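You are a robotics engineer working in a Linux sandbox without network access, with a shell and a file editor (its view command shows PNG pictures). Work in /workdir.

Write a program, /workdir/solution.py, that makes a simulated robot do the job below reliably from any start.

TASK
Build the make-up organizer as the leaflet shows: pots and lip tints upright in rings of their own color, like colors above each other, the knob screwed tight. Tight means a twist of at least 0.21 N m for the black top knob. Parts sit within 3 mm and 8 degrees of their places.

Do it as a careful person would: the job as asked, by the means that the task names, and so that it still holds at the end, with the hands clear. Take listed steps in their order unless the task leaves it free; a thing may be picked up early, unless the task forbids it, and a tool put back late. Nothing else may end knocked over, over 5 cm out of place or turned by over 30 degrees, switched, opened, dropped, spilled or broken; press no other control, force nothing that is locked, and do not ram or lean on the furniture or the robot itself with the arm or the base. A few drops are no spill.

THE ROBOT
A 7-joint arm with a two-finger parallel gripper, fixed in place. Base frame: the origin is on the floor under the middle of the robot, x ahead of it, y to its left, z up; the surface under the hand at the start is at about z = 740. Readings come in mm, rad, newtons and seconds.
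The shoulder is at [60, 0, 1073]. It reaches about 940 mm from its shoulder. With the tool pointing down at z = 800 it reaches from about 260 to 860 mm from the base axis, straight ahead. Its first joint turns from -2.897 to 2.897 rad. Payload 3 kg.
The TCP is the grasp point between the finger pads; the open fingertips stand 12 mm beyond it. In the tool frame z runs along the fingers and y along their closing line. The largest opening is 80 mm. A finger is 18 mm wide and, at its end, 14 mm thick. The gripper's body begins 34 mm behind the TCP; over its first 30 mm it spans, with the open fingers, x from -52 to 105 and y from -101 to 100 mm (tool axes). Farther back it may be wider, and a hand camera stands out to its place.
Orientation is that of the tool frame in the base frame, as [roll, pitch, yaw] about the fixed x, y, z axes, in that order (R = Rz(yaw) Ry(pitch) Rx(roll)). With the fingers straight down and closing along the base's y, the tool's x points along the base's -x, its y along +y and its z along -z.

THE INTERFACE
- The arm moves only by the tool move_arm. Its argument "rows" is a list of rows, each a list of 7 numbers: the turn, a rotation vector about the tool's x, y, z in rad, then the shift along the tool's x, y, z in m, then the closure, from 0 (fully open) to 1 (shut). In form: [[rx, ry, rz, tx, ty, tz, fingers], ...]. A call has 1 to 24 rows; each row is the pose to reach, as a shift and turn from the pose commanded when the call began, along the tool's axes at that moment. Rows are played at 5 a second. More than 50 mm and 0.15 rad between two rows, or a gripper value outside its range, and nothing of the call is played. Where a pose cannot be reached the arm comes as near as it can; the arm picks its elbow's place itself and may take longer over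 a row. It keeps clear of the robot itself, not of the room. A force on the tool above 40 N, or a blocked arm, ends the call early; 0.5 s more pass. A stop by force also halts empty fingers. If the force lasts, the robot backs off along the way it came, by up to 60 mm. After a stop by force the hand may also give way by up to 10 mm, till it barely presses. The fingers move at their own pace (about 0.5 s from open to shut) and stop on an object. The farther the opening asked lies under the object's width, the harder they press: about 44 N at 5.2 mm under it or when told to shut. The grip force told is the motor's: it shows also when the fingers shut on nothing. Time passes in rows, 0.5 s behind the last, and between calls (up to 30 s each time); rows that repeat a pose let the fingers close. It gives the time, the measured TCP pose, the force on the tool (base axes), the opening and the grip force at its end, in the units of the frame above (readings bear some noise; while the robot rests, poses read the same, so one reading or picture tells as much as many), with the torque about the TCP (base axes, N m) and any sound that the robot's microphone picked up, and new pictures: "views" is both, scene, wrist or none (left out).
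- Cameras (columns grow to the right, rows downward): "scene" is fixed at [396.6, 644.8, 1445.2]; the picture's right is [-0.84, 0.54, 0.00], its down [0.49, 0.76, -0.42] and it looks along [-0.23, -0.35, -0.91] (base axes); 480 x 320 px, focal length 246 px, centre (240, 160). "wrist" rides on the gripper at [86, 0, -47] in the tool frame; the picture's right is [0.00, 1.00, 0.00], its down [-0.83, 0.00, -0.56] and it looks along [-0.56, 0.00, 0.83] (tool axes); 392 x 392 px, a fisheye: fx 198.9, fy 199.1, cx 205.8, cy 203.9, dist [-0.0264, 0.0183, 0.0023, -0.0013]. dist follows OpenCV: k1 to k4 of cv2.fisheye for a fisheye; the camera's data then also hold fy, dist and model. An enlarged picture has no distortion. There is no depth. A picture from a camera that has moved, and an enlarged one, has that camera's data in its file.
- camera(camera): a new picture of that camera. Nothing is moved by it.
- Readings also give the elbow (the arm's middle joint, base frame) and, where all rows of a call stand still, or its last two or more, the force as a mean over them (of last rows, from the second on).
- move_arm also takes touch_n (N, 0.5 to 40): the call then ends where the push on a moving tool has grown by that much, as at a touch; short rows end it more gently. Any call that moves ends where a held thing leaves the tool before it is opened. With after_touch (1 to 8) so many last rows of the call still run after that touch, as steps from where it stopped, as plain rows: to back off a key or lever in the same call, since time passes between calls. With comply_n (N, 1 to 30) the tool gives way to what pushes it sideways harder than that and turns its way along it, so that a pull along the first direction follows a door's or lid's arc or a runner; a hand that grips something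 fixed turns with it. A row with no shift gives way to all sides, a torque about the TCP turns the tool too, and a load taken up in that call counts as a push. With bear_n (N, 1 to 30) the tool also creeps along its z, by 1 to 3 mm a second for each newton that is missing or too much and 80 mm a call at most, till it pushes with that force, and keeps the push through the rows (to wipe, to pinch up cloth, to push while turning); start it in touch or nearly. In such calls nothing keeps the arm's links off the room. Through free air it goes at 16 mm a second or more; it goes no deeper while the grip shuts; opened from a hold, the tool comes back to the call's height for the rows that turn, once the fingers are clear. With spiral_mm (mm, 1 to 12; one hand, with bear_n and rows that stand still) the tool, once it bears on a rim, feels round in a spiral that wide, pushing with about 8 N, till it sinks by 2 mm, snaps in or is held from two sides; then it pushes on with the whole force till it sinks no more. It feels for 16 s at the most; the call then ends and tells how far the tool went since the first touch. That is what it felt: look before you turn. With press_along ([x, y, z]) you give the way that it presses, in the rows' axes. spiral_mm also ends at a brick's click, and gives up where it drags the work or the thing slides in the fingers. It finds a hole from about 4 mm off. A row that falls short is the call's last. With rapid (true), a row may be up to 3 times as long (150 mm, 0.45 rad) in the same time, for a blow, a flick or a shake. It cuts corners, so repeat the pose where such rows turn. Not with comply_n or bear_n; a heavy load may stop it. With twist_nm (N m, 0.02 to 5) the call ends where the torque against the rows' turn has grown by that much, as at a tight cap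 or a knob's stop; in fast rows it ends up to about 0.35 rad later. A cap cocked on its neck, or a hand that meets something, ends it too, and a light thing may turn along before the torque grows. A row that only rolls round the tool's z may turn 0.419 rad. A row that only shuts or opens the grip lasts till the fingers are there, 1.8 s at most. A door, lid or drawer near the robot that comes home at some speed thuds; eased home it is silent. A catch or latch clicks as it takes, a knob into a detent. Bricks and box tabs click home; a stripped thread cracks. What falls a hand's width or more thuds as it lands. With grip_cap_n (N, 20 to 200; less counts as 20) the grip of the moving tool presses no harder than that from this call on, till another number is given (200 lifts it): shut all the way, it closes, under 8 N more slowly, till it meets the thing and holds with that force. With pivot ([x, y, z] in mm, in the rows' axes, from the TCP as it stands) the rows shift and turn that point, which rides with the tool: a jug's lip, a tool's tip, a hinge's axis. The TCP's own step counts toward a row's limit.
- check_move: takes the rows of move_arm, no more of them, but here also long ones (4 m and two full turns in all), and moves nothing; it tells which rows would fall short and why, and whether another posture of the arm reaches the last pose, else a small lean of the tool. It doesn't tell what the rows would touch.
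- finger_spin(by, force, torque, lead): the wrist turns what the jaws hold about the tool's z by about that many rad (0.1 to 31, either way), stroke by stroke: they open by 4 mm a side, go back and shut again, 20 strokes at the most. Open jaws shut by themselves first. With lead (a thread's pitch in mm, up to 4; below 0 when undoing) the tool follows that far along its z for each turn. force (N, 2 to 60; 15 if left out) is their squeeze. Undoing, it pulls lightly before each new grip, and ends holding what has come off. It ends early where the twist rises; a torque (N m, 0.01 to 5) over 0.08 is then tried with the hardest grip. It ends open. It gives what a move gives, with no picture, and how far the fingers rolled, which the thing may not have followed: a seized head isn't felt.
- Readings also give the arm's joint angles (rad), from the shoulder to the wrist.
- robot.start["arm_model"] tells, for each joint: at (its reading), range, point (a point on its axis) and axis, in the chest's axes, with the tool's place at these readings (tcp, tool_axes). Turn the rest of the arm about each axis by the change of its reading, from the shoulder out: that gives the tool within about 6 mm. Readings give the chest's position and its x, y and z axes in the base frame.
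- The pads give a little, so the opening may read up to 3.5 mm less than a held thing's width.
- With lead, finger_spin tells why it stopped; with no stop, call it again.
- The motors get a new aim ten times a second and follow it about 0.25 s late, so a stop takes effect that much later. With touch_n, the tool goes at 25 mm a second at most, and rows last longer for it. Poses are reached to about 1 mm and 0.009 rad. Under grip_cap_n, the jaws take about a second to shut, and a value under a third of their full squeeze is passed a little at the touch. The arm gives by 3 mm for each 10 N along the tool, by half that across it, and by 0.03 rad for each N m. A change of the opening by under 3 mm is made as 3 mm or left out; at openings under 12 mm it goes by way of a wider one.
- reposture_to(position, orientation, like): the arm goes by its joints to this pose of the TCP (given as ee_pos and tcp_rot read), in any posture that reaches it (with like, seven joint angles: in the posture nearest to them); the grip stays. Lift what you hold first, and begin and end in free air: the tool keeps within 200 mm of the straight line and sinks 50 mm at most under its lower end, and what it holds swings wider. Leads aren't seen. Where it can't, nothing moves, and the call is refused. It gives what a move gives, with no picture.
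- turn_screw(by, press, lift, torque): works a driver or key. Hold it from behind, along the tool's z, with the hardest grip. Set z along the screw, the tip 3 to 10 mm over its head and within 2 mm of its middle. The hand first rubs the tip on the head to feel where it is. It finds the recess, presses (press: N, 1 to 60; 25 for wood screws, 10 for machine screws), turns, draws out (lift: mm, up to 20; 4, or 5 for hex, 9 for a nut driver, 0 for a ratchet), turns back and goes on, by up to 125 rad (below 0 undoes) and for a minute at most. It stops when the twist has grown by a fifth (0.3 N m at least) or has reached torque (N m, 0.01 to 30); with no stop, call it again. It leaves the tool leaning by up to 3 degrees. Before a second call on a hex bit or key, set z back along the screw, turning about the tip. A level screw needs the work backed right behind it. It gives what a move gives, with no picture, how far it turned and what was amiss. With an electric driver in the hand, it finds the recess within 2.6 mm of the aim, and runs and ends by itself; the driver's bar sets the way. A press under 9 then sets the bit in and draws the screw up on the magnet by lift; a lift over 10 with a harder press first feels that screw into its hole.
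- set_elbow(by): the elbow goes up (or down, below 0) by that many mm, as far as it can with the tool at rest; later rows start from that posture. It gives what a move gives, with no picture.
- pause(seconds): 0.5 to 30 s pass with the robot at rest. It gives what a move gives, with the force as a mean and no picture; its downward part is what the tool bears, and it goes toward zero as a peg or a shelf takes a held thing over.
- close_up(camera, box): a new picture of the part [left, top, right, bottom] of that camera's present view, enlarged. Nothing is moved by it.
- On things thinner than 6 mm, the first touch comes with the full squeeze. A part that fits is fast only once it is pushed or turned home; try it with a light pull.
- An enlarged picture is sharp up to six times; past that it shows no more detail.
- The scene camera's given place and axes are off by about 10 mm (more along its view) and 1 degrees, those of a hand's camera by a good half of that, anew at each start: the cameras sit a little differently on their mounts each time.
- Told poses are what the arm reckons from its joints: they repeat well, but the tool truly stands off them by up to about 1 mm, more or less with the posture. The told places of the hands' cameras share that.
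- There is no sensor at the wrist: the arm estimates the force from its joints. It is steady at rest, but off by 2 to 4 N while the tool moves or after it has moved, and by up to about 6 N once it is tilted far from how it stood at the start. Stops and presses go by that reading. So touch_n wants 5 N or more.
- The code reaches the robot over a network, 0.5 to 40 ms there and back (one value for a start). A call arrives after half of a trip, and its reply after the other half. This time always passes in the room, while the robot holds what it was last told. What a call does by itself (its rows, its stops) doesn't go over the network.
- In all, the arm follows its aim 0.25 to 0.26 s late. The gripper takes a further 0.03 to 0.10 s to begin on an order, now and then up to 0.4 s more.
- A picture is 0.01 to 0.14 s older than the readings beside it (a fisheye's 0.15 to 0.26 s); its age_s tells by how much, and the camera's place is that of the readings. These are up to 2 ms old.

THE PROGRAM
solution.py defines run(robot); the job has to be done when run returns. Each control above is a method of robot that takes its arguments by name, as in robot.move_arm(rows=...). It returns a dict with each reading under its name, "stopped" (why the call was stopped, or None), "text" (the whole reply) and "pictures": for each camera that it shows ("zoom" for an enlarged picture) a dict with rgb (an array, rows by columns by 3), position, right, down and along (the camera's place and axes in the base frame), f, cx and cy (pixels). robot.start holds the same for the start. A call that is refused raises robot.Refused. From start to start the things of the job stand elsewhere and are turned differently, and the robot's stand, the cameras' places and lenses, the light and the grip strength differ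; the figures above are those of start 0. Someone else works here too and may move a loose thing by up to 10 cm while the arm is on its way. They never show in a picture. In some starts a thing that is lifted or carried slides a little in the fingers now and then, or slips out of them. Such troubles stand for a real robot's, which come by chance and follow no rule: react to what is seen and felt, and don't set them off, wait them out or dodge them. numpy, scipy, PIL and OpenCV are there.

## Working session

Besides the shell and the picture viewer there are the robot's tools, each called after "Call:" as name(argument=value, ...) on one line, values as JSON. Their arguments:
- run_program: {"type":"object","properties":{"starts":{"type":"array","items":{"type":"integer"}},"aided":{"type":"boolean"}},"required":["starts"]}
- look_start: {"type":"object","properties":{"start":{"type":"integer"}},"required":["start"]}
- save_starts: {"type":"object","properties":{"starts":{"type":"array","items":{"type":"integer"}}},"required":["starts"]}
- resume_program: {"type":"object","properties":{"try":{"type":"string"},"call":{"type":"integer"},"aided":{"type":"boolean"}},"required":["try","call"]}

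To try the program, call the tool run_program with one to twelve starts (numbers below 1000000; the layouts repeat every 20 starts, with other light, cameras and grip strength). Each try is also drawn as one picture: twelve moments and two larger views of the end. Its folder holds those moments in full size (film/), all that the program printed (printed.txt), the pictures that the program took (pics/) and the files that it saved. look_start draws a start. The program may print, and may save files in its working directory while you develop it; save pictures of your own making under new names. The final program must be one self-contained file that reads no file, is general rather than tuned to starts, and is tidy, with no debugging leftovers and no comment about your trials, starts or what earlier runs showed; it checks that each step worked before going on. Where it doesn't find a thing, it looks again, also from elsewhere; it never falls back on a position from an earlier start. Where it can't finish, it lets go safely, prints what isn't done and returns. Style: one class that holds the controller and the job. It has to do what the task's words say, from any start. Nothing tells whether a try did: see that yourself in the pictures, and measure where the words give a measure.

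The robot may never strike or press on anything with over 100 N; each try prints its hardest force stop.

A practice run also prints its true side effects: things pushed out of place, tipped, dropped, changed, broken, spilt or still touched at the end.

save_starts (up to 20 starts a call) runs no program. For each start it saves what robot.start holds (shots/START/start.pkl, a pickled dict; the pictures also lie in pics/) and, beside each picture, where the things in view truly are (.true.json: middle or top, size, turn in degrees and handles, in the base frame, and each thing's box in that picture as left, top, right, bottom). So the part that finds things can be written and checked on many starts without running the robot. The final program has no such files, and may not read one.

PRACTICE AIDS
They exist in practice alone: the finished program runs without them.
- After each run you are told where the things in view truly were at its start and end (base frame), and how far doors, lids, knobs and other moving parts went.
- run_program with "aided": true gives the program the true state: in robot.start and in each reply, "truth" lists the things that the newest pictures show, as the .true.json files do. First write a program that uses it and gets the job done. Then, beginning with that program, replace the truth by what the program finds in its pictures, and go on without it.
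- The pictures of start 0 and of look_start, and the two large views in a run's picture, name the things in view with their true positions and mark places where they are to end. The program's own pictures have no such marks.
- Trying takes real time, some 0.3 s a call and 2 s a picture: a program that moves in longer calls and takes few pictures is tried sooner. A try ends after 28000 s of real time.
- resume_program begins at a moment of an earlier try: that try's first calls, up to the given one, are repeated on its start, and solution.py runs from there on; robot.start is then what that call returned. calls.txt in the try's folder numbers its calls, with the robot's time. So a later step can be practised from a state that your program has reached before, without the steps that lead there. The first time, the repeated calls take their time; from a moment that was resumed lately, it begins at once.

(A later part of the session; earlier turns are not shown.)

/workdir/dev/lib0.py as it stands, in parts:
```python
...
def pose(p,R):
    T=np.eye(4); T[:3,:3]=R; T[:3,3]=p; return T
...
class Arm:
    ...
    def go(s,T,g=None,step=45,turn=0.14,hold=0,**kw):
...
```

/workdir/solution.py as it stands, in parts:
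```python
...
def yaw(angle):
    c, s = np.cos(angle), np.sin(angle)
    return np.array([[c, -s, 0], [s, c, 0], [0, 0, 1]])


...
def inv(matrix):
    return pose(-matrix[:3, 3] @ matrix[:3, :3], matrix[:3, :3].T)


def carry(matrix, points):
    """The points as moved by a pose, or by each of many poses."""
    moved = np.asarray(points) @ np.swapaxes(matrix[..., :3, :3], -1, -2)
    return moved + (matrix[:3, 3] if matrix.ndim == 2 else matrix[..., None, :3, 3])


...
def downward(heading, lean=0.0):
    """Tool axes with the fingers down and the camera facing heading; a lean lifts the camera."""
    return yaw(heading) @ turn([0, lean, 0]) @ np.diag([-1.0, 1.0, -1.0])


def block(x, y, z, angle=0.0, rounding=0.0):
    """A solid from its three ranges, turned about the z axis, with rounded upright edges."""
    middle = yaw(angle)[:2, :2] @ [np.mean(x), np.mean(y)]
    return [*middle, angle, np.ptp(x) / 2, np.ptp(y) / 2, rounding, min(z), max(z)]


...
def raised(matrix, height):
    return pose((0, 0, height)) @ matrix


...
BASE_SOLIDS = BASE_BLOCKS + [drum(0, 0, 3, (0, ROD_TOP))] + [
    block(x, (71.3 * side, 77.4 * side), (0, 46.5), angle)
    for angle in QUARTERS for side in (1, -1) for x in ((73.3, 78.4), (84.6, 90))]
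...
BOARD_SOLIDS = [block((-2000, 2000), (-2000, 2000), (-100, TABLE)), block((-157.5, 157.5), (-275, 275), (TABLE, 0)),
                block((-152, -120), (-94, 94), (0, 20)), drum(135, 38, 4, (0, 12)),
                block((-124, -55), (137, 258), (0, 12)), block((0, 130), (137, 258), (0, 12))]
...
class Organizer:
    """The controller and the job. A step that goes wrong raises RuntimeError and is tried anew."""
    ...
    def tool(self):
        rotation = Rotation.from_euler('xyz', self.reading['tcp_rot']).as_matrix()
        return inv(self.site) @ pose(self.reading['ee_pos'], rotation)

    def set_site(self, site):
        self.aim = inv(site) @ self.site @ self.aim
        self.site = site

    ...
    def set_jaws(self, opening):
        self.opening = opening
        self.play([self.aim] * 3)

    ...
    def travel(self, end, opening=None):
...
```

View /workdir/tmp/a.png

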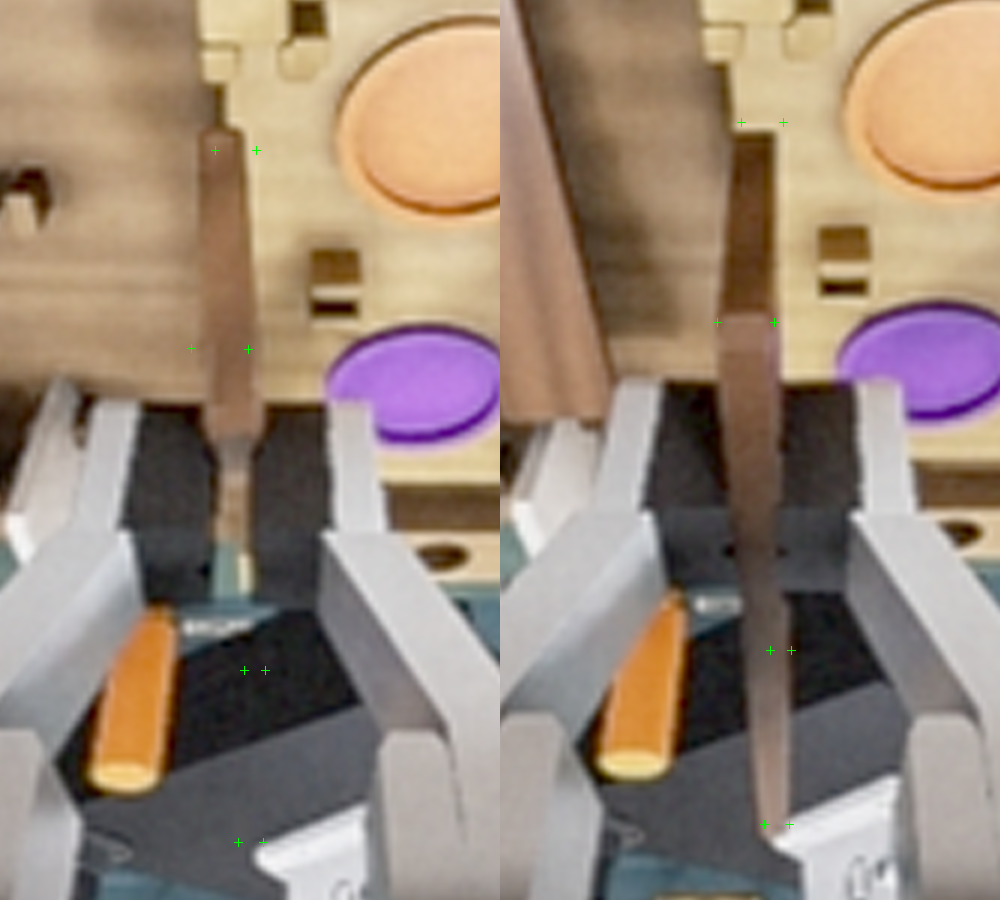

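View /workdir/tmp/b.png

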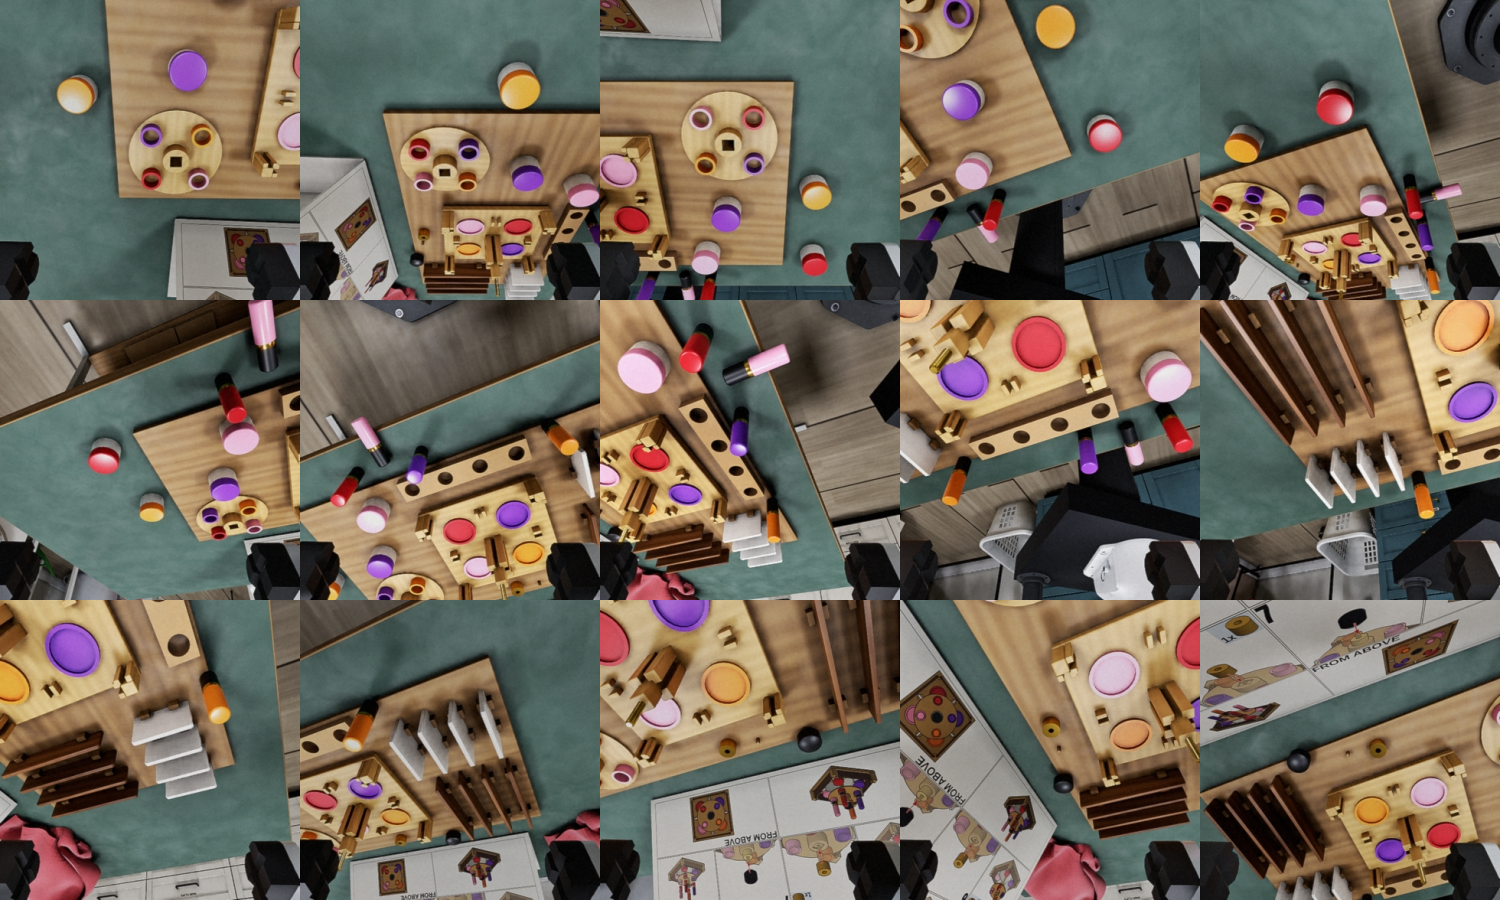

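```bash
cd /workdir && grep -n -A12 "def board_from_truth" dev/lib0.py; cat > dev/x7.py <<'E'


import time
def run(robot):
    np.set_printoptions(precision=1,suppress=True,linewidth=200)
    o=Organizer(robot); tr=robot.start['truth']; rails=[t for t in tr if 'rail' in t['name']]; divs=[t for t in tr if 'divider' in t['name']]
    c=np.mean([t['centre'] for t in rails],0); d=np.mean([t['centre'] for t in divs],0); a=np.radians(round(np.degrees(np.arctan2(*(c-d)[1::-1]))/5)*5)
    m=(c+d)/2; o.set_site(pose((*m[:2],752),yaw(a))@pose((12,-197.5,0))); o.fixtures=BOARD_SOLIDS+BASE_SOLIDS+[block((-300,200),(-400,300),(0,75))]
    jobs=[('rail',(65.5,y,15),(41 if k%2 else 0,0,12),np.pi,5) for k,y in enumerate((145,180,215,250))]+[('divider',(-89.5,y,23),(-14,0,20),0,5) for y in (145,180,215,250)]
    pots=[t for t in tr if 'pot' in t['name'] and t['tilt']==0 and carry(inv(o.site),t['centre'])[0]>-80][:2]
    jobs+=[('pot',carry(inv(o.site),t['centre']),(0,0,11),np.pi/2,40) for t in pots]*2
    out=[]
    for n,(kind,c,off,h,w) in enumerate(jobs):
      try:
        T=pose(np.add(c,off),downward(h)); o.held=None; o.travel(raised(T,85),w+12); o.go(raised(T,25),rest=0); o.go(T,8,2); o.set_jaws(0); op=[o.reading['opening']]
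        if op[0]<2: out.append(f'{n}:empty'); o.set_jaws(w+12); o.go(raised(T,85)); continue
        ev=[]
        def step(P,**k):
            try: o.go(P,**k)
            except RuntimeError as e: ev.append(str(e)[20:70]+str(o.reading.get('sound')))
            op.append(o.reading['opening'])
        def look(tag):
            r=robot.camera(camera='wrist'); want=carry(o.tool()@inv(T),c)
            L=[(carry(inv(o.site),t['centre'])-want,t['tilt']) for t in r['truth'] if kind in t['name']]
            e,tilt=min(L,key=lambda x:np.linalg.norm(x[0]))
            if np.linalg.norm(e)>2 or tilt>1:
                ev.append(f'{tag} d{e} tilt{tilt}'); cv2.imwrite(f'ev{n}{tag}.png',r['pictures']['wrist']['rgb'][:,:,::-1])
        step(raised(T,30),step=10,rest=0)
        if not ev: step(raised(T,90))
        if not ev: step(pose((0,-150,90))@T)
        if not ev: step(pose((0,0,90))@T,rest=2)
        look('a')
        if ev: out.append(f'\n{n} {kind}{off[0]} t{o.reading["t"]:.0f} {op} {ev}\n')
        else: out.append(f'{n}')
        if o.reading['opening']>2:
            o.go(raised(T,25)); 
            if o.go(T,5,touch_n=8): out.append('(hit)')
        o.set_jaws(w+12); o.go(raised(o.aim,85))
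      except RuntimeError as e: out.append(str(e)); break
    print(' '.join(out))
E
cat src/*.py dev/x7.py | sed 's/^def run(robot):\n    Organizer//' > solution.py
```

```text
41:def board_from_truth(tr):
42-    r=[t for t in tr if t['name']=='long side rail']
43-    yaw=np.radians(r[0]['yaw']); o=np.mean([t['centre'][:2] for t in r],0)
44-    return pose([*o,752],Rot.from_euler('z',yaw).as_matrix()),yaw
45-def project(p,X):
46-    d=np.atleast_2d(X)-p['position']; c=np.stack([d@p['right'],d@p['down'],d@p['along']],-1)
47-    if p.get('model')=='fisheye':
48-        r=np.hypot(c[:,0],c[:,1]); th=np.arctan2(r,c[:,2]); k=p['dist']
49-        td=th*(1+k[0]*th**2+k[1]*th**4+k[2]*th**6+k[3]*th**8)
50-        return np.stack([p['cx']+p['f']*td*c[:,0]/r,p['cy']+p['fy']*td*c[:,1]/r],-1)
51-    return np.stack([p['cx']+p['f']*c[:,0]/c[:,2],p['cy']+p['f']*c[:,1]/c[:,2]],-1)
```

Call:
run_program(starts=[0,20,1,2,5,9], aided=true)

```text
start 0: the program ran to its end; ended at 246 s after 173 calls; force stops 0; side effects: none; picture: runs/017_start0/film.png
truly, at the start (base frame, mm): long side rail middle [297.0, 651.0, 767.0], turned 45.0 degrees; white divider middle [187.0, 541.0, 775.0], turned 45.0 degrees; long side rail middle [322.0, 626.0, 767.0], turned 45.0 degrees; white divider middle [212.0, 516.0, 775.0], turned 45.0 degrees; long side rail middle [346.0, 601.0, 767.0], turned 45.0 degrees; white divider middle [237.0, 491.0, 775.0], turned 45.0 degrees; long side rail middle [371.0, 576.0, 767.0], turned 45.0 degrees; white divider middle [262.0, 467.0, 775.0], turned 45.0 degrees; red blush pot middle [557.0, 105.0, 756.0], turned 75.0 degrees; pink blush pot middle [447.0, 242.0, 768.0], turned -45.0 degrees; orange blush pot middle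 [646.0, 209.0, 756.0], turned -149.0 degrees; purple blush pot middle [535.0, 278.0, 768.0], turned 11.0 degrees; round upper tier middle [620.0, 352.0, 763.0], turned 45.0 degrees; brass collar middle [518.0, 518.0, 759.0], turned -127.0 degrees; red lip tint middle [404.0, 199.0, 775.0], turned 6.0 degrees; pink lip tint middle [345.0, 207.0, 749.0], turned -45.0 degrees
truly, at the end (base frame, mm): long side rail middle [297.0, 651.0, 767.0], turned 45.0 degrees; white divider middle [187.0, 541.0, 775.0], turned 44.0 degrees; long side rail middle [322.0, 626.0, 767.0], turned 44.0 degrees; white divider middle [212.0, 517.0, 775.0], turned 44.0 degrees; long side rail middle [346.0, 601.0, 767.0], turned 45.0 degrees; white divider middle [235.0, 490.0, 775.0], turned 44.0 degrees; long side rail middle [371.0, 576.0, 767.0], turned 44.0 degrees; white divider middle [261.0, 467.0, 775.0], turned 44.0 degrees; red blush pot middle [557.0, 105.0, 756.0], turned 75.0 degrees; pink blush pot middle [447.0, 242.0, 768.0], turned -45.0 degrees; orange blush pot middle [648.0, 209.0, 756.0], turned -146.0 degrees; purple blush pot middle [535.0, 277.0, 768.0], turned 11.0 degrees; round upper tier middle [620.0, 352.0, 763.0], turned 45.0 degrees; brass collar middle [518.0, 518.0, 759.0], turned -127.0 degrees; red lip tint middle [404.0, 199.0, 775.0], turned 6.0 degrees; pink lip tint middle [345.0, 207.0, 749.0], turned -45.0 degrees

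0 rail0 t23 [4.1, 4.1, 4.1, 4.3, 4.1] ['a d[-0.2  1.  -2.7] tilt0']
 (hit) 1 2 3 (hit) 4 
5 divider-14 t123 [4.1, 4.1, 4.1, 4.1, 4.1] ['a d[-2.   0.8 -2.7] tilt3']
 (hit) 6 
7 divider-14 t159 [4.1, 4.1, 4.1, 4.1, 4.1] ['a d[-2.1 -0.1  0.4] tilt0']
 8 9 
10 pot0 t221 [38.9, 38.9, 38.9, 38.6, 38.6] ['a d[ 0.2 -1.1 -3.2] tilt0']
 11

start 20: the program ran to its end; ended at 248 s after 173 calls; force stops 0; side effects: none; picture: runs/017_start20/film.png
truly, at the start (base frame, mm): long side rail middle [297.0, 651.0, 767.0], turned 45.0 degrees; white divider middle [187.0, 541.0, 775.0], turned 45.0 degrees; long side rail middle [322.0, 626.0, 767.0], turned 45.0 degrees; white divider middle [212.0, 516.0, 775.0], turned 45.0 degrees; long side rail middle [346.0, 601.0, 767.0], turned 45.0 degrees; white divider middle [237.0, 491.0, 775.0], turned 45.0 degrees; long side rail middle [371.0, 576.0, 767.0], turned 45.0 degrees; white divider middle [262.0, 467.0, 775.0], turned 45.0 degrees; red blush pot middle [557.0, 105.0, 756.0], turned 75.0 degrees; pink blush pot middle [447.0, 242.0, 768.0], turned -45.0 degrees; orange blush pot middle [646.0, 209.0, 756.0], turned -149.0 degrees; purple blush pot middle [535.0, 278.0, 768.0], turned 11.0 degrees; round upper tier middle [620.0, 351.0, 763.0], turned 45.0 degrees; brass collar middle [518.0, 518.0, 759.0], turned -127.0 degrees; red lip tint middle [404.0, 199.0, 775.0], turned 6.0 degrees; pink lip tint middle [346.0, 207.0, 749.0], turned -45.0 degrees
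truly, at the end (base frame, mm): long side rail middle [297.0, 650.0, 767.0], turned 45.0 degrees; white divider middle [188.0, 541.0, 775.0], turned 45.0 degrees; long side rail middle [322.0, 626.0, 767.0], turned 45.0 degrees; white divider middle [213.0, 517.0, 775.0], turned 45.0 degrees; long side rail middle [347.0, 601.0, 767.0], turned 45.0 degrees; white divider middle [237.0, 492.0, 775.0], turned 45.0 degrees; long side rail middle [371.0, 576.0, 767.0], turned 45.0 degrees; white divider middle [262.0, 467.0, 775.0], turned 45.0 degrees; red blush pot middle [557.0, 105.0, 756.0], turned 75.0 degrees; pink blush pot middle [447.0, 242.0, 768.0], turned -45.0 degrees; orange blush pot middle [646.0, 208.0, 756.0], turned -149.0 degrees; purple blush pot middle [535.0, 278.0, 768.0], turned 11.0 degrees; round upper tier middle [620.0, 351.0, 763.0], turned 45.0 degrees; brass collar middle [518.0, 518.0, 759.0], turned -127.0 degrees; red lip tint middle [404.0, 199.0, 775.0], turned 6.0 degrees; pink lip tint middle [346.0, 207.0, 749.0], turned -45.0 degrees
0 (hit) 1 2 3 4 5 6 7 8 9 10 11

start 1: the program ran to its end; ended at 97 s after 63 calls; force stops 1, the hardest at 56 N; side effects: mo lip purple is still touched; picture: runs/017_start1/film.png
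truly, at the start (base frame, mm): long side rail middle [226.0, 651.0, 767.0], turned 45.0 degrees; white divider middle [117.0, 541.0, 775.0], turned 45.0 degrees; long side rail middle [251.0, 626.0, 767.0], turned 45.0 degrees; white divider middle [141.0, 516.0, 775.0], turned 45.0 degrees; long side rail middle [276.0, 601.0, 767.0], turned 45.0 degrees; white divider middle [166.0, 491.0, 775.0], turned 45.0 degrees; long side rail middle [300.0, 576.0, 767.0], turned 45.0 degrees; white divider middle [191.0, 467.0, 775.0], turned 45.0 degrees; red blush pot middle [534.0, 178.0, 756.0], turned -71.0 degrees; pink blush pot middle [226.0, 311.0, 756.0], turned 39.0 degrees; orange blush pot middle [429.0, 161.0, 768.0], turned -171.0 degrees; purple blush pot middle [431.0, 297.0, 768.0], turned -45.0 degrees; round upper tier middle [568.0, 343.0, 763.0], turned -75.0 degrees; brass collar middle [440.0, 560.0, 759.0], turned -24.0 degrees; red lip tint middle [95.0, 431.0, 775.0], turned -59.0 degrees; pink lip tint middle [314.0, 219.0, 775.0], turned 105.0 degrees
truly, at the end (base frame, mm): long side rail middle [226.0, 651.0, 767.0], turned 45.0 degrees; white divider middle [117.0, 541.0, 775.0], turned 45.0 degrees; long side rail middle [251.0, 626.0, 767.0], turned 45.0 degrees; white divider middle [141.0, 516.0, 775.0], turned 45.0 degrees; long side rail middle [276.0, 601.0, 767.0], turned 45.0 degrees; white divider middle [166.0, 491.0, 775.0], turned 45.0 degrees; long side rail middle [301.0, 576.0, 767.0], turned 45.0 degrees; white divider middle [191.0, 467.0, 775.0], turned 45.0 degrees; red blush pot middle [534.0, 178.0, 756.0], turned -71.0 degrees; pink blush pot middle [226.0, 311.0, 756.0], turned 39.0 degrees; purple blush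 pot middle [431.0, 297.0, 768.0], turned -45.0 degrees; round upper tier middle [568.0, 343.0, 763.0], turned -75.0 degrees; brass collar middle [440.0, 560.0, 759.0], turned -24.0 degrees; red lip tint middle [95.0, 431.0, 775.0], turned -59.0 degrees; orange lip tint middle [168.0, 357.0, 775.0], turned -90.0 degrees; purple lip tint middle [195.0, 431.0, 787.0], turned -118.0 degrees
0 1 2 3 a move was cut short: stopped in row 2: the force on the tool passed its limit at 56 N (the readings are from after the stop); the commanded pose is now the measured one

start 2: the program ran to its end; ended at 201 s after 143 calls; force stops 1, the hardest at 40 N; side effects: mo pot purple is still touched; mo lip purple is still touched; picture: runs/017_start2/film.png
truly, at the start (base frame, mm): long side rail middle [261.0, 686.0, 767.0], turned 45.0 degrees; white divider middle [152.0, 576.0, 775.0], turned 45.0 degrees; long side rail middle [286.0, 661.0, 767.0], turned 45.0 degrees; white divider middle [177.0, 552.0, 775.0], turned 45.0 degrees; long side rail middle [311.0, 636.0, 767.0], turned 45.0 degrees; white divider middle [201.0, 527.0, 775.0], turned 45.0 degrees; long side rail middle [336.0, 612.0, 767.0], turned 45.0 degrees; white divider middle [226.0, 502.0, 775.0], turned 45.0 degrees; red blush pot middle [523.0, 276.0, 768.0], turned -45.0 degrees; pink blush pot middle [338.0, 259.0, 756.0], turned -29.0 degrees; orange blush pot middle [471.0, 170.0, 768.0], turned -133.0 degrees; purple blush pot middle [479.0, 320.0, 768.0], turned 161.0 degrees; round upper tier middle [600.0, 397.0, 763.0], turned 28.0 degrees; brass collar middle [423.0, 609.0, 759.0], turned -119.0 degrees; red lip tint middle [237.0, 370.0, 775.0], turned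 -28.0 degrees; pink lip tint middle [384.0, 220.0, 775.0], turned 44.0 degrees
truly, at the end (base frame, mm): long side rail middle [261.0, 685.0, 767.0], turned 45.0 degrees; white divider middle [148.0, 572.0, 775.0], turned 45.0 degrees; long side rail middle [286.0, 661.0, 767.0], turned 45.0 degrees; white divider middle [176.0, 550.0, 775.0], turned 45.0 degrees; long side rail middle [311.0, 636.0, 767.0], turned 45.0 degrees; white divider middle [200.0, 526.0, 775.0], turned 45.0 degrees; long side rail middle [334.0, 610.0, 767.0], turned 45.0 degrees; white divider middle [227.0, 502.0, 775.0], turned 45.0 degrees; red blush pot middle [522.0, 275.0, 768.0], turned -45.0 degrees; pink blush pot middle [338.0, 259.0, 756.0], turned -29.0 degrees; orange blush pot middle [471.0, 170.0, 768.0], turned -133.0 degrees; purple blush pot middle [478.0, 321.0, 772.0], turned 161.0 degrees; round upper tier middle [600.0, 397.0, 763.0], turned 28.0 degrees; brass collar middle [423.0, 609.0, 759.0], turned -119.0 degrees; red lip tint middle [237.0, 370.0, 775.0], turned -28.0 degrees; pink lip tint middle [384.0, 220.0, 775.0], turned 44.0 degrees
0 (hit) 1 
2 rail0 t60 [4.2, 4.2, 4.2, 4.2, 4.2] ['a d[-0.1 -0.2 -7.8] tilt0']
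 (hit) 3 (hit) 4 (hit) 5 (hit) 
6 divider-14 t139 [4.2, 4.2, 4.2, 4.2, 4.2] ['a d[-1.9  0.2 -2.8] tilt4']
 (hit) 
7 divider-14 t157 [4.9, 4.2, 4.2, 4.2, 4.2] ['a d[-3.6 -0.3 -9.6] tilt4']
 (hit) 8 
9 pot0 t198 [38.4, 38.4, 38.4, 38.4, 38.4] ['a d[ 0.9  0.7 -4.9] tilt2']
 a move was cut short: stopped in row 6: the force on the tool passed its limit at 40 N (the readings are from after the stop); the commanded pose is now the measured one

start 5: the program ran to its end; ended at 135 s after 93 calls; force stops 1, the hardest at 61 N; side effects: mo divider is still touched; picture: runs/017_start5/film.png
truly, at the start (base frame, mm): long side rail middle [297.0, 651.0, 767.0], turned 45.0 degrees; white divider middle [187.0, 541.0, 775.0], turned 45.0 degrees; long side rail middle [322.0, 626.0, 767.0], turned 45.0 degrees; white divider middle [212.0, 516.0, 775.0], turned 45.0 degrees; long side rail middle [346.0, 601.0, 767.0], turned 45.0 degrees; white divider middle [237.0, 491.0, 775.0], turned 45.0 degrees; long side rail middle [371.0, 576.0, 767.0], turned 45.0 degrees; white divider middle [262.0, 467.0, 775.0], turned 45.0 degrees; red blush pot middle [580.0, 156.0, 756.0], turned 178.0 degrees; pink blush pot middle [369.0, 231.0, 756.0], turned -146.0 degrees; orange blush pot middle [535.0, 209.0, 768.0], turned -121.0 degrees; purple blush pot middle [502.0, 297.0, 768.0], turned -45.0 degrees; round upper tier middle [644.0, 346.0, 763.0], turned -62.0 degrees; brass collar middle [501.0, 593.0, 750.0], turned -48.0 degrees; red lip tint middle [445.0, 206.0, 787.0], turned 131.0 degrees; pink lip tint middle [385.0, 279.0, 787.0], turned -45.0 degrees
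truly, at the end (base frame, mm): long side rail middle [298.0, 650.0, 767.0], turned 45.0 degrees; white divider middle [187.0, 541.0, 775.0], turned 45.0 degrees; long side rail middle [322.0, 625.0, 767.0], turned 45.0 degrees; white divider middle [211.0, 518.0, 775.0], turned 45.0 degrees; long side rail middle [347.0, 601.0, 767.0], turned 45.0 degrees; white divider middle [225.0, 503.0, 776.0], turned 45.0 degrees; long side rail middle [372.0, 576.0, 767.0], turned 45.0 degrees; white divider middle [262.0, 466.0, 775.0], turned 45.0 degrees; red blush pot middle [580.0, 156.0, 756.0], turned 178.0 degrees; pink blush pot middle [369.0, 231.0, 756.0], turned -146.0 degrees; orange blush pot middle [535.0, 209.0, 768.0], turned -121.0 degrees; purple blush pot middle [502.0, 297.0, 768.0], turned -45.0 degrees; round upper tier middle [644.0, 346.0, 763.0], turned -62.0 degrees; brass collar middle [501.0, 593.0, 750.0], turned -48.0 degrees; red lip tint middle [446.0, 206.0, 787.0], turned 131.0 degrees; pink lip tint middle [385.0, 279.0, 787.0], turned -45.0 degrees
0 (hit) 
1 rail41 t42 [4.4, 4.4, 4.4, 4.4, 4.4] ['a d[-2.9 -0.4 -0.7] tilt0']
 
2 rail0 t61 [4.4, 4.4, 4.4, 4.4, 4.4] ['a d[-2.6  0.5 -0.2] tilt0']
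 
3 rail41 t79 [4.4, 4.4, 4.4, 4.4, 4.4] ['a d[-2.8  0.3 -0.2] tilt0']
 
4 divider-14 t106 [4.4, 4.4, 4.4, 4.4, 4.4] ['a d[-2.8 -0.2 -0.7] tilt0']
 (hit) 
5 divider-14 t124 [4.4, 4.4, 4.4, 4.4, 4.4] ['a d[-2.6  0.6  0.1] tilt0']
 (hit) a move was cut short: stopped in row 1: the force on the tool passed its limit at 61 N (the readings are from after the stop); the commanded pose is now the measured one

start 9: the program ran to its end; ended at 84 s after 55 calls; force stops 0; side effects: none; picture: runs/017_start9/film.png
truly, at the start (base frame, mm): long side rail middle [297.0, 651.0, 767.0], turned 45.0 degrees; white divider middle [187.0, 541.0, 775.0], turned 45.0 degrees; long side rail middle [322.0, 626.0, 767.0], turned 45.0 degrees; white divider middle [212.0, 516.0, 775.0], turned 45.0 degrees; long side rail middle [346.0, 601.0, 767.0], turned 45.0 degrees; white divider middle [237.0, 491.0, 775.0], turned 45.0 degrees; long side rail middle [371.0, 576.0, 767.0], turned 45.0 degrees; white divider middle [262.0, 467.0, 775.0], turned 45.0 degrees; red blush pot middle [678.0, 260.0, 756.0], turned -53.0 degrees; pink blush pot middle [447.0, 242.0, 768.0], turned -45.0 degrees; orange blush pot middle [540.0, 181.0, 768.0], turned -78.0 degrees; purple blush pot middle [502.0, 308.0, 768.0], turned 122.0 degrees; round upper tier middle [620.0, 351.0, 763.0], turned 45.0 degrees; brass collar middle [496.0, 570.0, 759.0], turned 133.0 degrees; red lip tint middle [235.0, 371.0, 775.0], turned 79.0 degrees; pink lip tint middle [408.0, 202.0, 775.0], turned -26.0 degrees
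truly, at the end (base frame, mm): long side rail middle [297.0, 649.0, 767.0], turned 45.0 degrees; white divider middle [187.0, 541.0, 775.0], turned 45.0 degrees; long side rail middle [322.0, 626.0, 767.0], turned 45.0 degrees; white divider middle [212.0, 516.0, 775.0], turned 45.0 degrees; long side rail middle [346.0, 600.0, 767.0], turned 45.0 degrees; long side rail middle [371.0, 576.0, 767.0], turned 45.0 degrees; white divider middle [262.0, 467.0, 775.0], turned 45.0 degrees; red blush pot middle [678.0, 260.0, 756.0], turned -53.0 degrees; pink blush pot middle [447.0, 242.0, 768.0], turned -45.0 degrees; orange blush pot middle [540.0, 181.0, 768.0], turned -78.0 degrees; purple blush pot middle [502.0, 308.0, 768.0], turned 122.0 degrees; round upper tier middle [620.0, 351.0, 763.0], turned 45.0 degrees; brass collar middle [496.0, 570.0, 759.0], turned 133.0 degrees; red lip tint middle [235.0, 371.0, 775.0], turned 79.0 degrees; pink lip tint middle [408.0, 202.0, 775.0], turned -26.0 degrees; orange lip tint middle [182.0, 425.0, 775.0], turned -33.0 degrees

0 rail0 t24 [4.4, 4.4, 4.4, 5.2, 4.4] ['a d[-0.3  0.1 -2.4] tilt0']
 1 2 3 a move was cut short: stopped in row 3: the held thing left the tool; the commanded pose is now the measured one
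```

```bash
cd /workdir
python - <<'E'
s=open('dev/x7.py').read()
a=s.index("    jobs=["); b=s.index("    out=[]")
s=s[:a]+"    jobs=[('rail',(65.5,y,15),(lev,0,9),np.pi,5) for lev in (34,17,34,17) for y in (250,215,180,145)]\n"+s[b:]
s=s.replace("        T=pose(np.add(c,off),downward(h)); o.held=None;","""        L=[carry(inv(o.site),t['centre']) for t in tr if 'rail' in t['name'] and t['tilt']<2]; L=[p for p in L if np.linalg.norm((p-c)*(.1,1,1))<2.5]
        if not L: out.append(f'{n}:gone'); continue
        c=(L[0][0],c[1],c[2]); T=pose(np.add(c,off),downward(h)); o.held=None;""")
s=s.replace("o.go(T,8,2); o.set_jaws(0)","o.go(T,8,2,touch_n=10); o.set_jaws(0)").replace("o.go(raised(T,25)); ","o.go(raised(T,55)); ")
s=s.replace("o.set_jaws(w+12); o.go(raised(o.aim,85))","o.set_jaws(w+12); o.go(raised(o.aim,85))\n        if ev or 'hit' in out[-1]: tr=robot.camera(camera='wrist')['truth']")
s=s.replace("pose((0,-150,90))","pose((0,-100,90))")
open('dev/x8.py','w').write(s)
E
cat src/*.py dev/x8.py > solution.py; python -m py_compile solution.py
```

```text
(no output)
```

Call:
run_program(starts=[0,2,9], aided=true)

```text
start 0: the program ran to its end; ended at 200 s after 148 calls; force stops 0; side effects: none; picture: runs/018_start0/film.png
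truly, at the start (base frame, mm): long side rail middle [297.0, 651.0, 767.0], turned 45.0 degrees; white divider middle [187.0, 541.0, 775.0], turned 45.0 degrees; long side rail middle [322.0, 626.0, 767.0], turned 45.0 degrees; white divider middle [212.0, 516.0, 775.0], turned 45.0 degrees; long side rail middle [346.0, 601.0, 767.0], turned 45.0 degrees; white divider middle [237.0, 491.0, 775.0], turned 45.0 degrees; long side rail middle [371.0, 576.0, 767.0], turned 45.0 degrees; white divider middle [262.0, 467.0, 775.0], turned 45.0 degrees; red blush pot middle [557.0, 105.0, 756.0], turned 75.0 degrees; pink blush pot middle [447.0, 242.0, 768.0], turned -45.0 degrees; orange blush pot middle [646.0, 209.0, 756.0], turned -149.0 degrees; purple blush pot middle [535.0, 278.0, 768.0], turned 11.0 degrees; round upper tier middle [620.0, 352.0, 763.0], turned 45.0 degrees; brass collar middle [518.0, 518.0, 759.0], turned -127.0 degrees; red lip tint middle [404.0, 199.0, 775.0], turned 6.0 degrees; pink lip tint middle [345.0, 207.0, 749.0], turned -45.0 degrees
truly, at the end (base frame, mm): long side rail middle [298.0, 650.0, 774.0], turned 45.0 degrees; white divider middle [187.0, 541.0, 775.0], turned 45.0 degrees; long side rail middle [323.0, 625.0, 774.0], turned 45.0 degrees; long side rail middle [346.0, 602.0, 767.0], turned 45.0 degrees; white divider middle [237.0, 492.0, 775.0], turned 45.0 degrees; long side rail middle [370.0, 576.0, 767.0], turned 45.0 degrees; white divider middle [261.0, 467.0, 775.0], turned 45.0 degrees; red blush pot middle [557.0, 105.0, 756.0], turned 75.0 degrees; pink blush pot middle [447.0, 242.0, 768.0], turned -45.0 degrees; orange blush pot middle [646.0, 209.0, 756.0], turned -149.0 degrees; purple blush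 pot middle [535.0, 278.0, 768.0], turned 11.0 degrees; round upper tier middle [620.0, 352.0, 763.0], turned 45.0 degrees; brass collar middle [518.0, 518.0, 759.0], turned -127.0 degrees; red lip tint middle [404.0, 199.0, 775.0], turned 6.0 degrees; pink lip tint middle [345.0, 207.0, 749.0], turned -45.0 degrees; orange lip tint middle [232.0, 409.0, 787.0], turned 8.0 degrees
0 1 (hit) 2 (hit) 
3 rail34 t80 [4.1, 4.1, 4.1, 4.1, 4.1] ['a d[-1.2  0.4 -1.9] tilt0']
 (hit) 4:gone 5:gone 6 (hit) 7 (hit) 8:gone 9:gone 10 11 12:gone 13:gone 14 15 (hit)

start 2: the program ran to its end; ended at 316 s after 226 calls; force stops 0; side effects: none; picture: runs/018_start2/film.png
truly, at the start (base frame, mm): long side rail middle [261.0, 686.0, 767.0], turned 45.0 degrees; white divider middle [152.0, 576.0, 775.0], turned 45.0 degrees; long side rail middle [286.0, 661.0, 767.0], turned 45.0 degrees; white divider middle [177.0, 552.0, 775.0], turned 45.0 degrees; long side rail middle [311.0, 636.0, 767.0], turned 45.0 degrees; white divider middle [201.0, 527.0, 775.0], turned 45.0 degrees; long side rail middle [336.0, 612.0, 767.0], turned 45.0 degrees; white divider middle [226.0, 502.0, 775.0], turned 45.0 degrees; red blush pot middle [523.0, 276.0, 768.0], turned -45.0 degrees; pink blush pot middle [338.0, 259.0, 756.0], turned -29.0 degrees; orange blush pot middle [471.0, 170.0, 768.0], turned -133.0 degrees; purple blush pot middle [479.0, 320.0, 768.0], turned 161.0 degrees; round upper tier middle [600.0, 397.0, 763.0], turned 28.0 degrees; brass collar middle [423.0, 609.0, 759.0], turned -119.0 degrees; red lip tint middle [237.0, 370.0, 775.0], turned -28.0 degrees; pink lip tint middle [384.0, 220.0, 775.0], turned 44.0 degrees
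truly, at the end (base frame, mm): long side rail middle [262.0, 686.0, 767.0], turned 45.0 degrees; white divider middle [152.0, 576.0, 775.0], turned 45.0 degrees; long side rail middle [287.0, 661.0, 767.0], turned 45.0 degrees; white divider middle [177.0, 552.0, 775.0], turned 45.0 degrees; long side rail middle [310.0, 636.0, 767.0], turned 45.0 degrees; white divider middle [201.0, 527.0, 775.0], turned 45.0 degrees; long side rail middle [335.0, 611.0, 767.0], turned 45.0 degrees; white divider middle [226.0, 502.0, 775.0], turned 45.0 degrees; red blush pot middle [523.0, 276.0, 768.0], turned -45.0 degrees; pink blush pot middle [338.0, 259.0, 756.0], turned -29.0 degrees; orange blush pot middle [471.0, 170.0, 768.0], turned -133.0 degrees; purple blush pot middle [479.0, 320.0, 768.0], turned 161.0 degrees; round upper tier middle [600.0, 397.0, 763.0], turned 28.0 degrees; brass collar middle [423.0, 609.0, 759.0], turned -119.0 degrees; pink lip tint middle [384.0, 220.0, 775.0], turned 44.0 degrees; orange lip tint middle [177.0, 435.0, 775.0], turned 116.0 degrees
0 1 2 3 4 5 6 7 8 9 10 11 12 13 14 15

start 9: the program ran to its end; ended at 257 s after 188 calls; force stops 0; side effects: none; picture: runs/018_start9/film.png
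truly, at the start (base frame, mm): long side rail middle [297.0, 651.0, 767.0], turned 45.0 degrees; white divider middle [187.0, 541.0, 775.0], turned 45.0 degrees; long side rail middle [322.0, 626.0, 767.0], turned 45.0 degrees; white divider middle [212.0, 516.0, 775.0], turned 45.0 degrees; long side rail middle [346.0, 601.0, 767.0], turned 45.0 degrees; white divider middle [237.0, 491.0, 775.0], turned 45.0 degrees; long side rail middle [371.0, 576.0, 767.0], turned 45.0 degrees; white divider middle [262.0, 467.0, 775.0], turned 45.0 degrees; red blush pot middle [678.0, 260.0, 756.0], turned -53.0 degrees; pink blush pot middle [447.0, 242.0, 768.0], turned -45.0 degrees; orange blush pot middle [540.0, 181.0, 768.0], turned -78.0 degrees; purple blush pot middle [502.0, 308.0, 768.0], turned 122.0 degrees; round upper tier middle [620.0, 351.0, 763.0], turned 45.0 degrees; brass collar middle [496.0, 570.0, 759.0], turned 133.0 degrees; red lip tint middle [235.0, 371.0, 775.0], turned 79.0 degrees; pink lip tint middle [408.0, 202.0, 775.0], turned -26.0 degrees
truly, at the end (base frame, mm): long side rail middle [300.0, 653.0, 767.0], turned 45.0 degrees; white divider middle [187.0, 541.0, 775.0], turned 45.0 degrees; long side rail middle [321.0, 625.0, 767.0], turned 45.0 degrees; white divider middle [212.0, 516.0, 775.0], turned 45.0 degrees; long side rail middle [347.0, 601.0, 767.0], turned 45.0 degrees; white divider middle [237.0, 491.0, 775.0], turned 45.0 degrees; long side rail middle [362.0, 585.0, 766.0], turned 45.0 degrees; white divider middle [262.0, 467.0, 775.0], turned 45.0 degrees; red blush pot middle [678.0, 260.0, 756.0], turned -53.0 degrees; pink blush pot middle [447.0, 242.0, 768.0], turned -45.0 degrees; orange blush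 pot middle [540.0, 181.0, 768.0], turned -78.0 degrees; purple blush pot middle [502.0, 308.0, 768.0], turned 122.0 degrees; round upper tier middle [620.0, 351.0, 763.0], turned 45.0 degrees; brass collar middle [496.0, 570.0, 759.0], turned 133.0 degrees; red lip tint middle [235.0, 371.0, 775.0], turned 79.0 degrees; pink lip tint middle [408.0, 202.0, 775.0], turned -26.0 degrees
0 1 (hit) 2 
3 rail34 t83 [4.4, 4.4, 4.4, 4.4, 4.4] ['a d[-1.5  0.  -1.9] tilt0']
 (hit) 
4 rail17 t98 [5.2, 0.0] [': stopped in row 4: the held thing left the tool; None', 'a d[  2.6  -0.2 -30.2] tilt0']
 5 (hit) 
6 rail17 t133 [4.4, 4.4, 4.4, 4.4, 4.4] ['a d[-1.4 -0.4 -5.5] tilt1']
 (hit) 7:gone 8 
9 rail34 t172 [5.2, 5.2, 5.2, 5.2, 5.2] ['a d[-2.  -0.6 -0.4] tilt0']
 (hit) 
10 rail34 t192 [4.4, 4.4, 4.4, 4.4, 4.4] ['a d[-2.2 -0.  -6.1] tilt0']
 (hit) 11:gone 
12 rail17 t212 [5.2, 5.2, 5.2, 5.2, 5.2] ['a d[-1.9 -0.6  0. ] tilt0']
 (hit) 13 
14 rail17 t250 [4.4, 4.4, 4.4, 4.4, 4.4] ['a d[-0.5 -0.7 -5.7] tilt0']
 (hit) 15:gone
```

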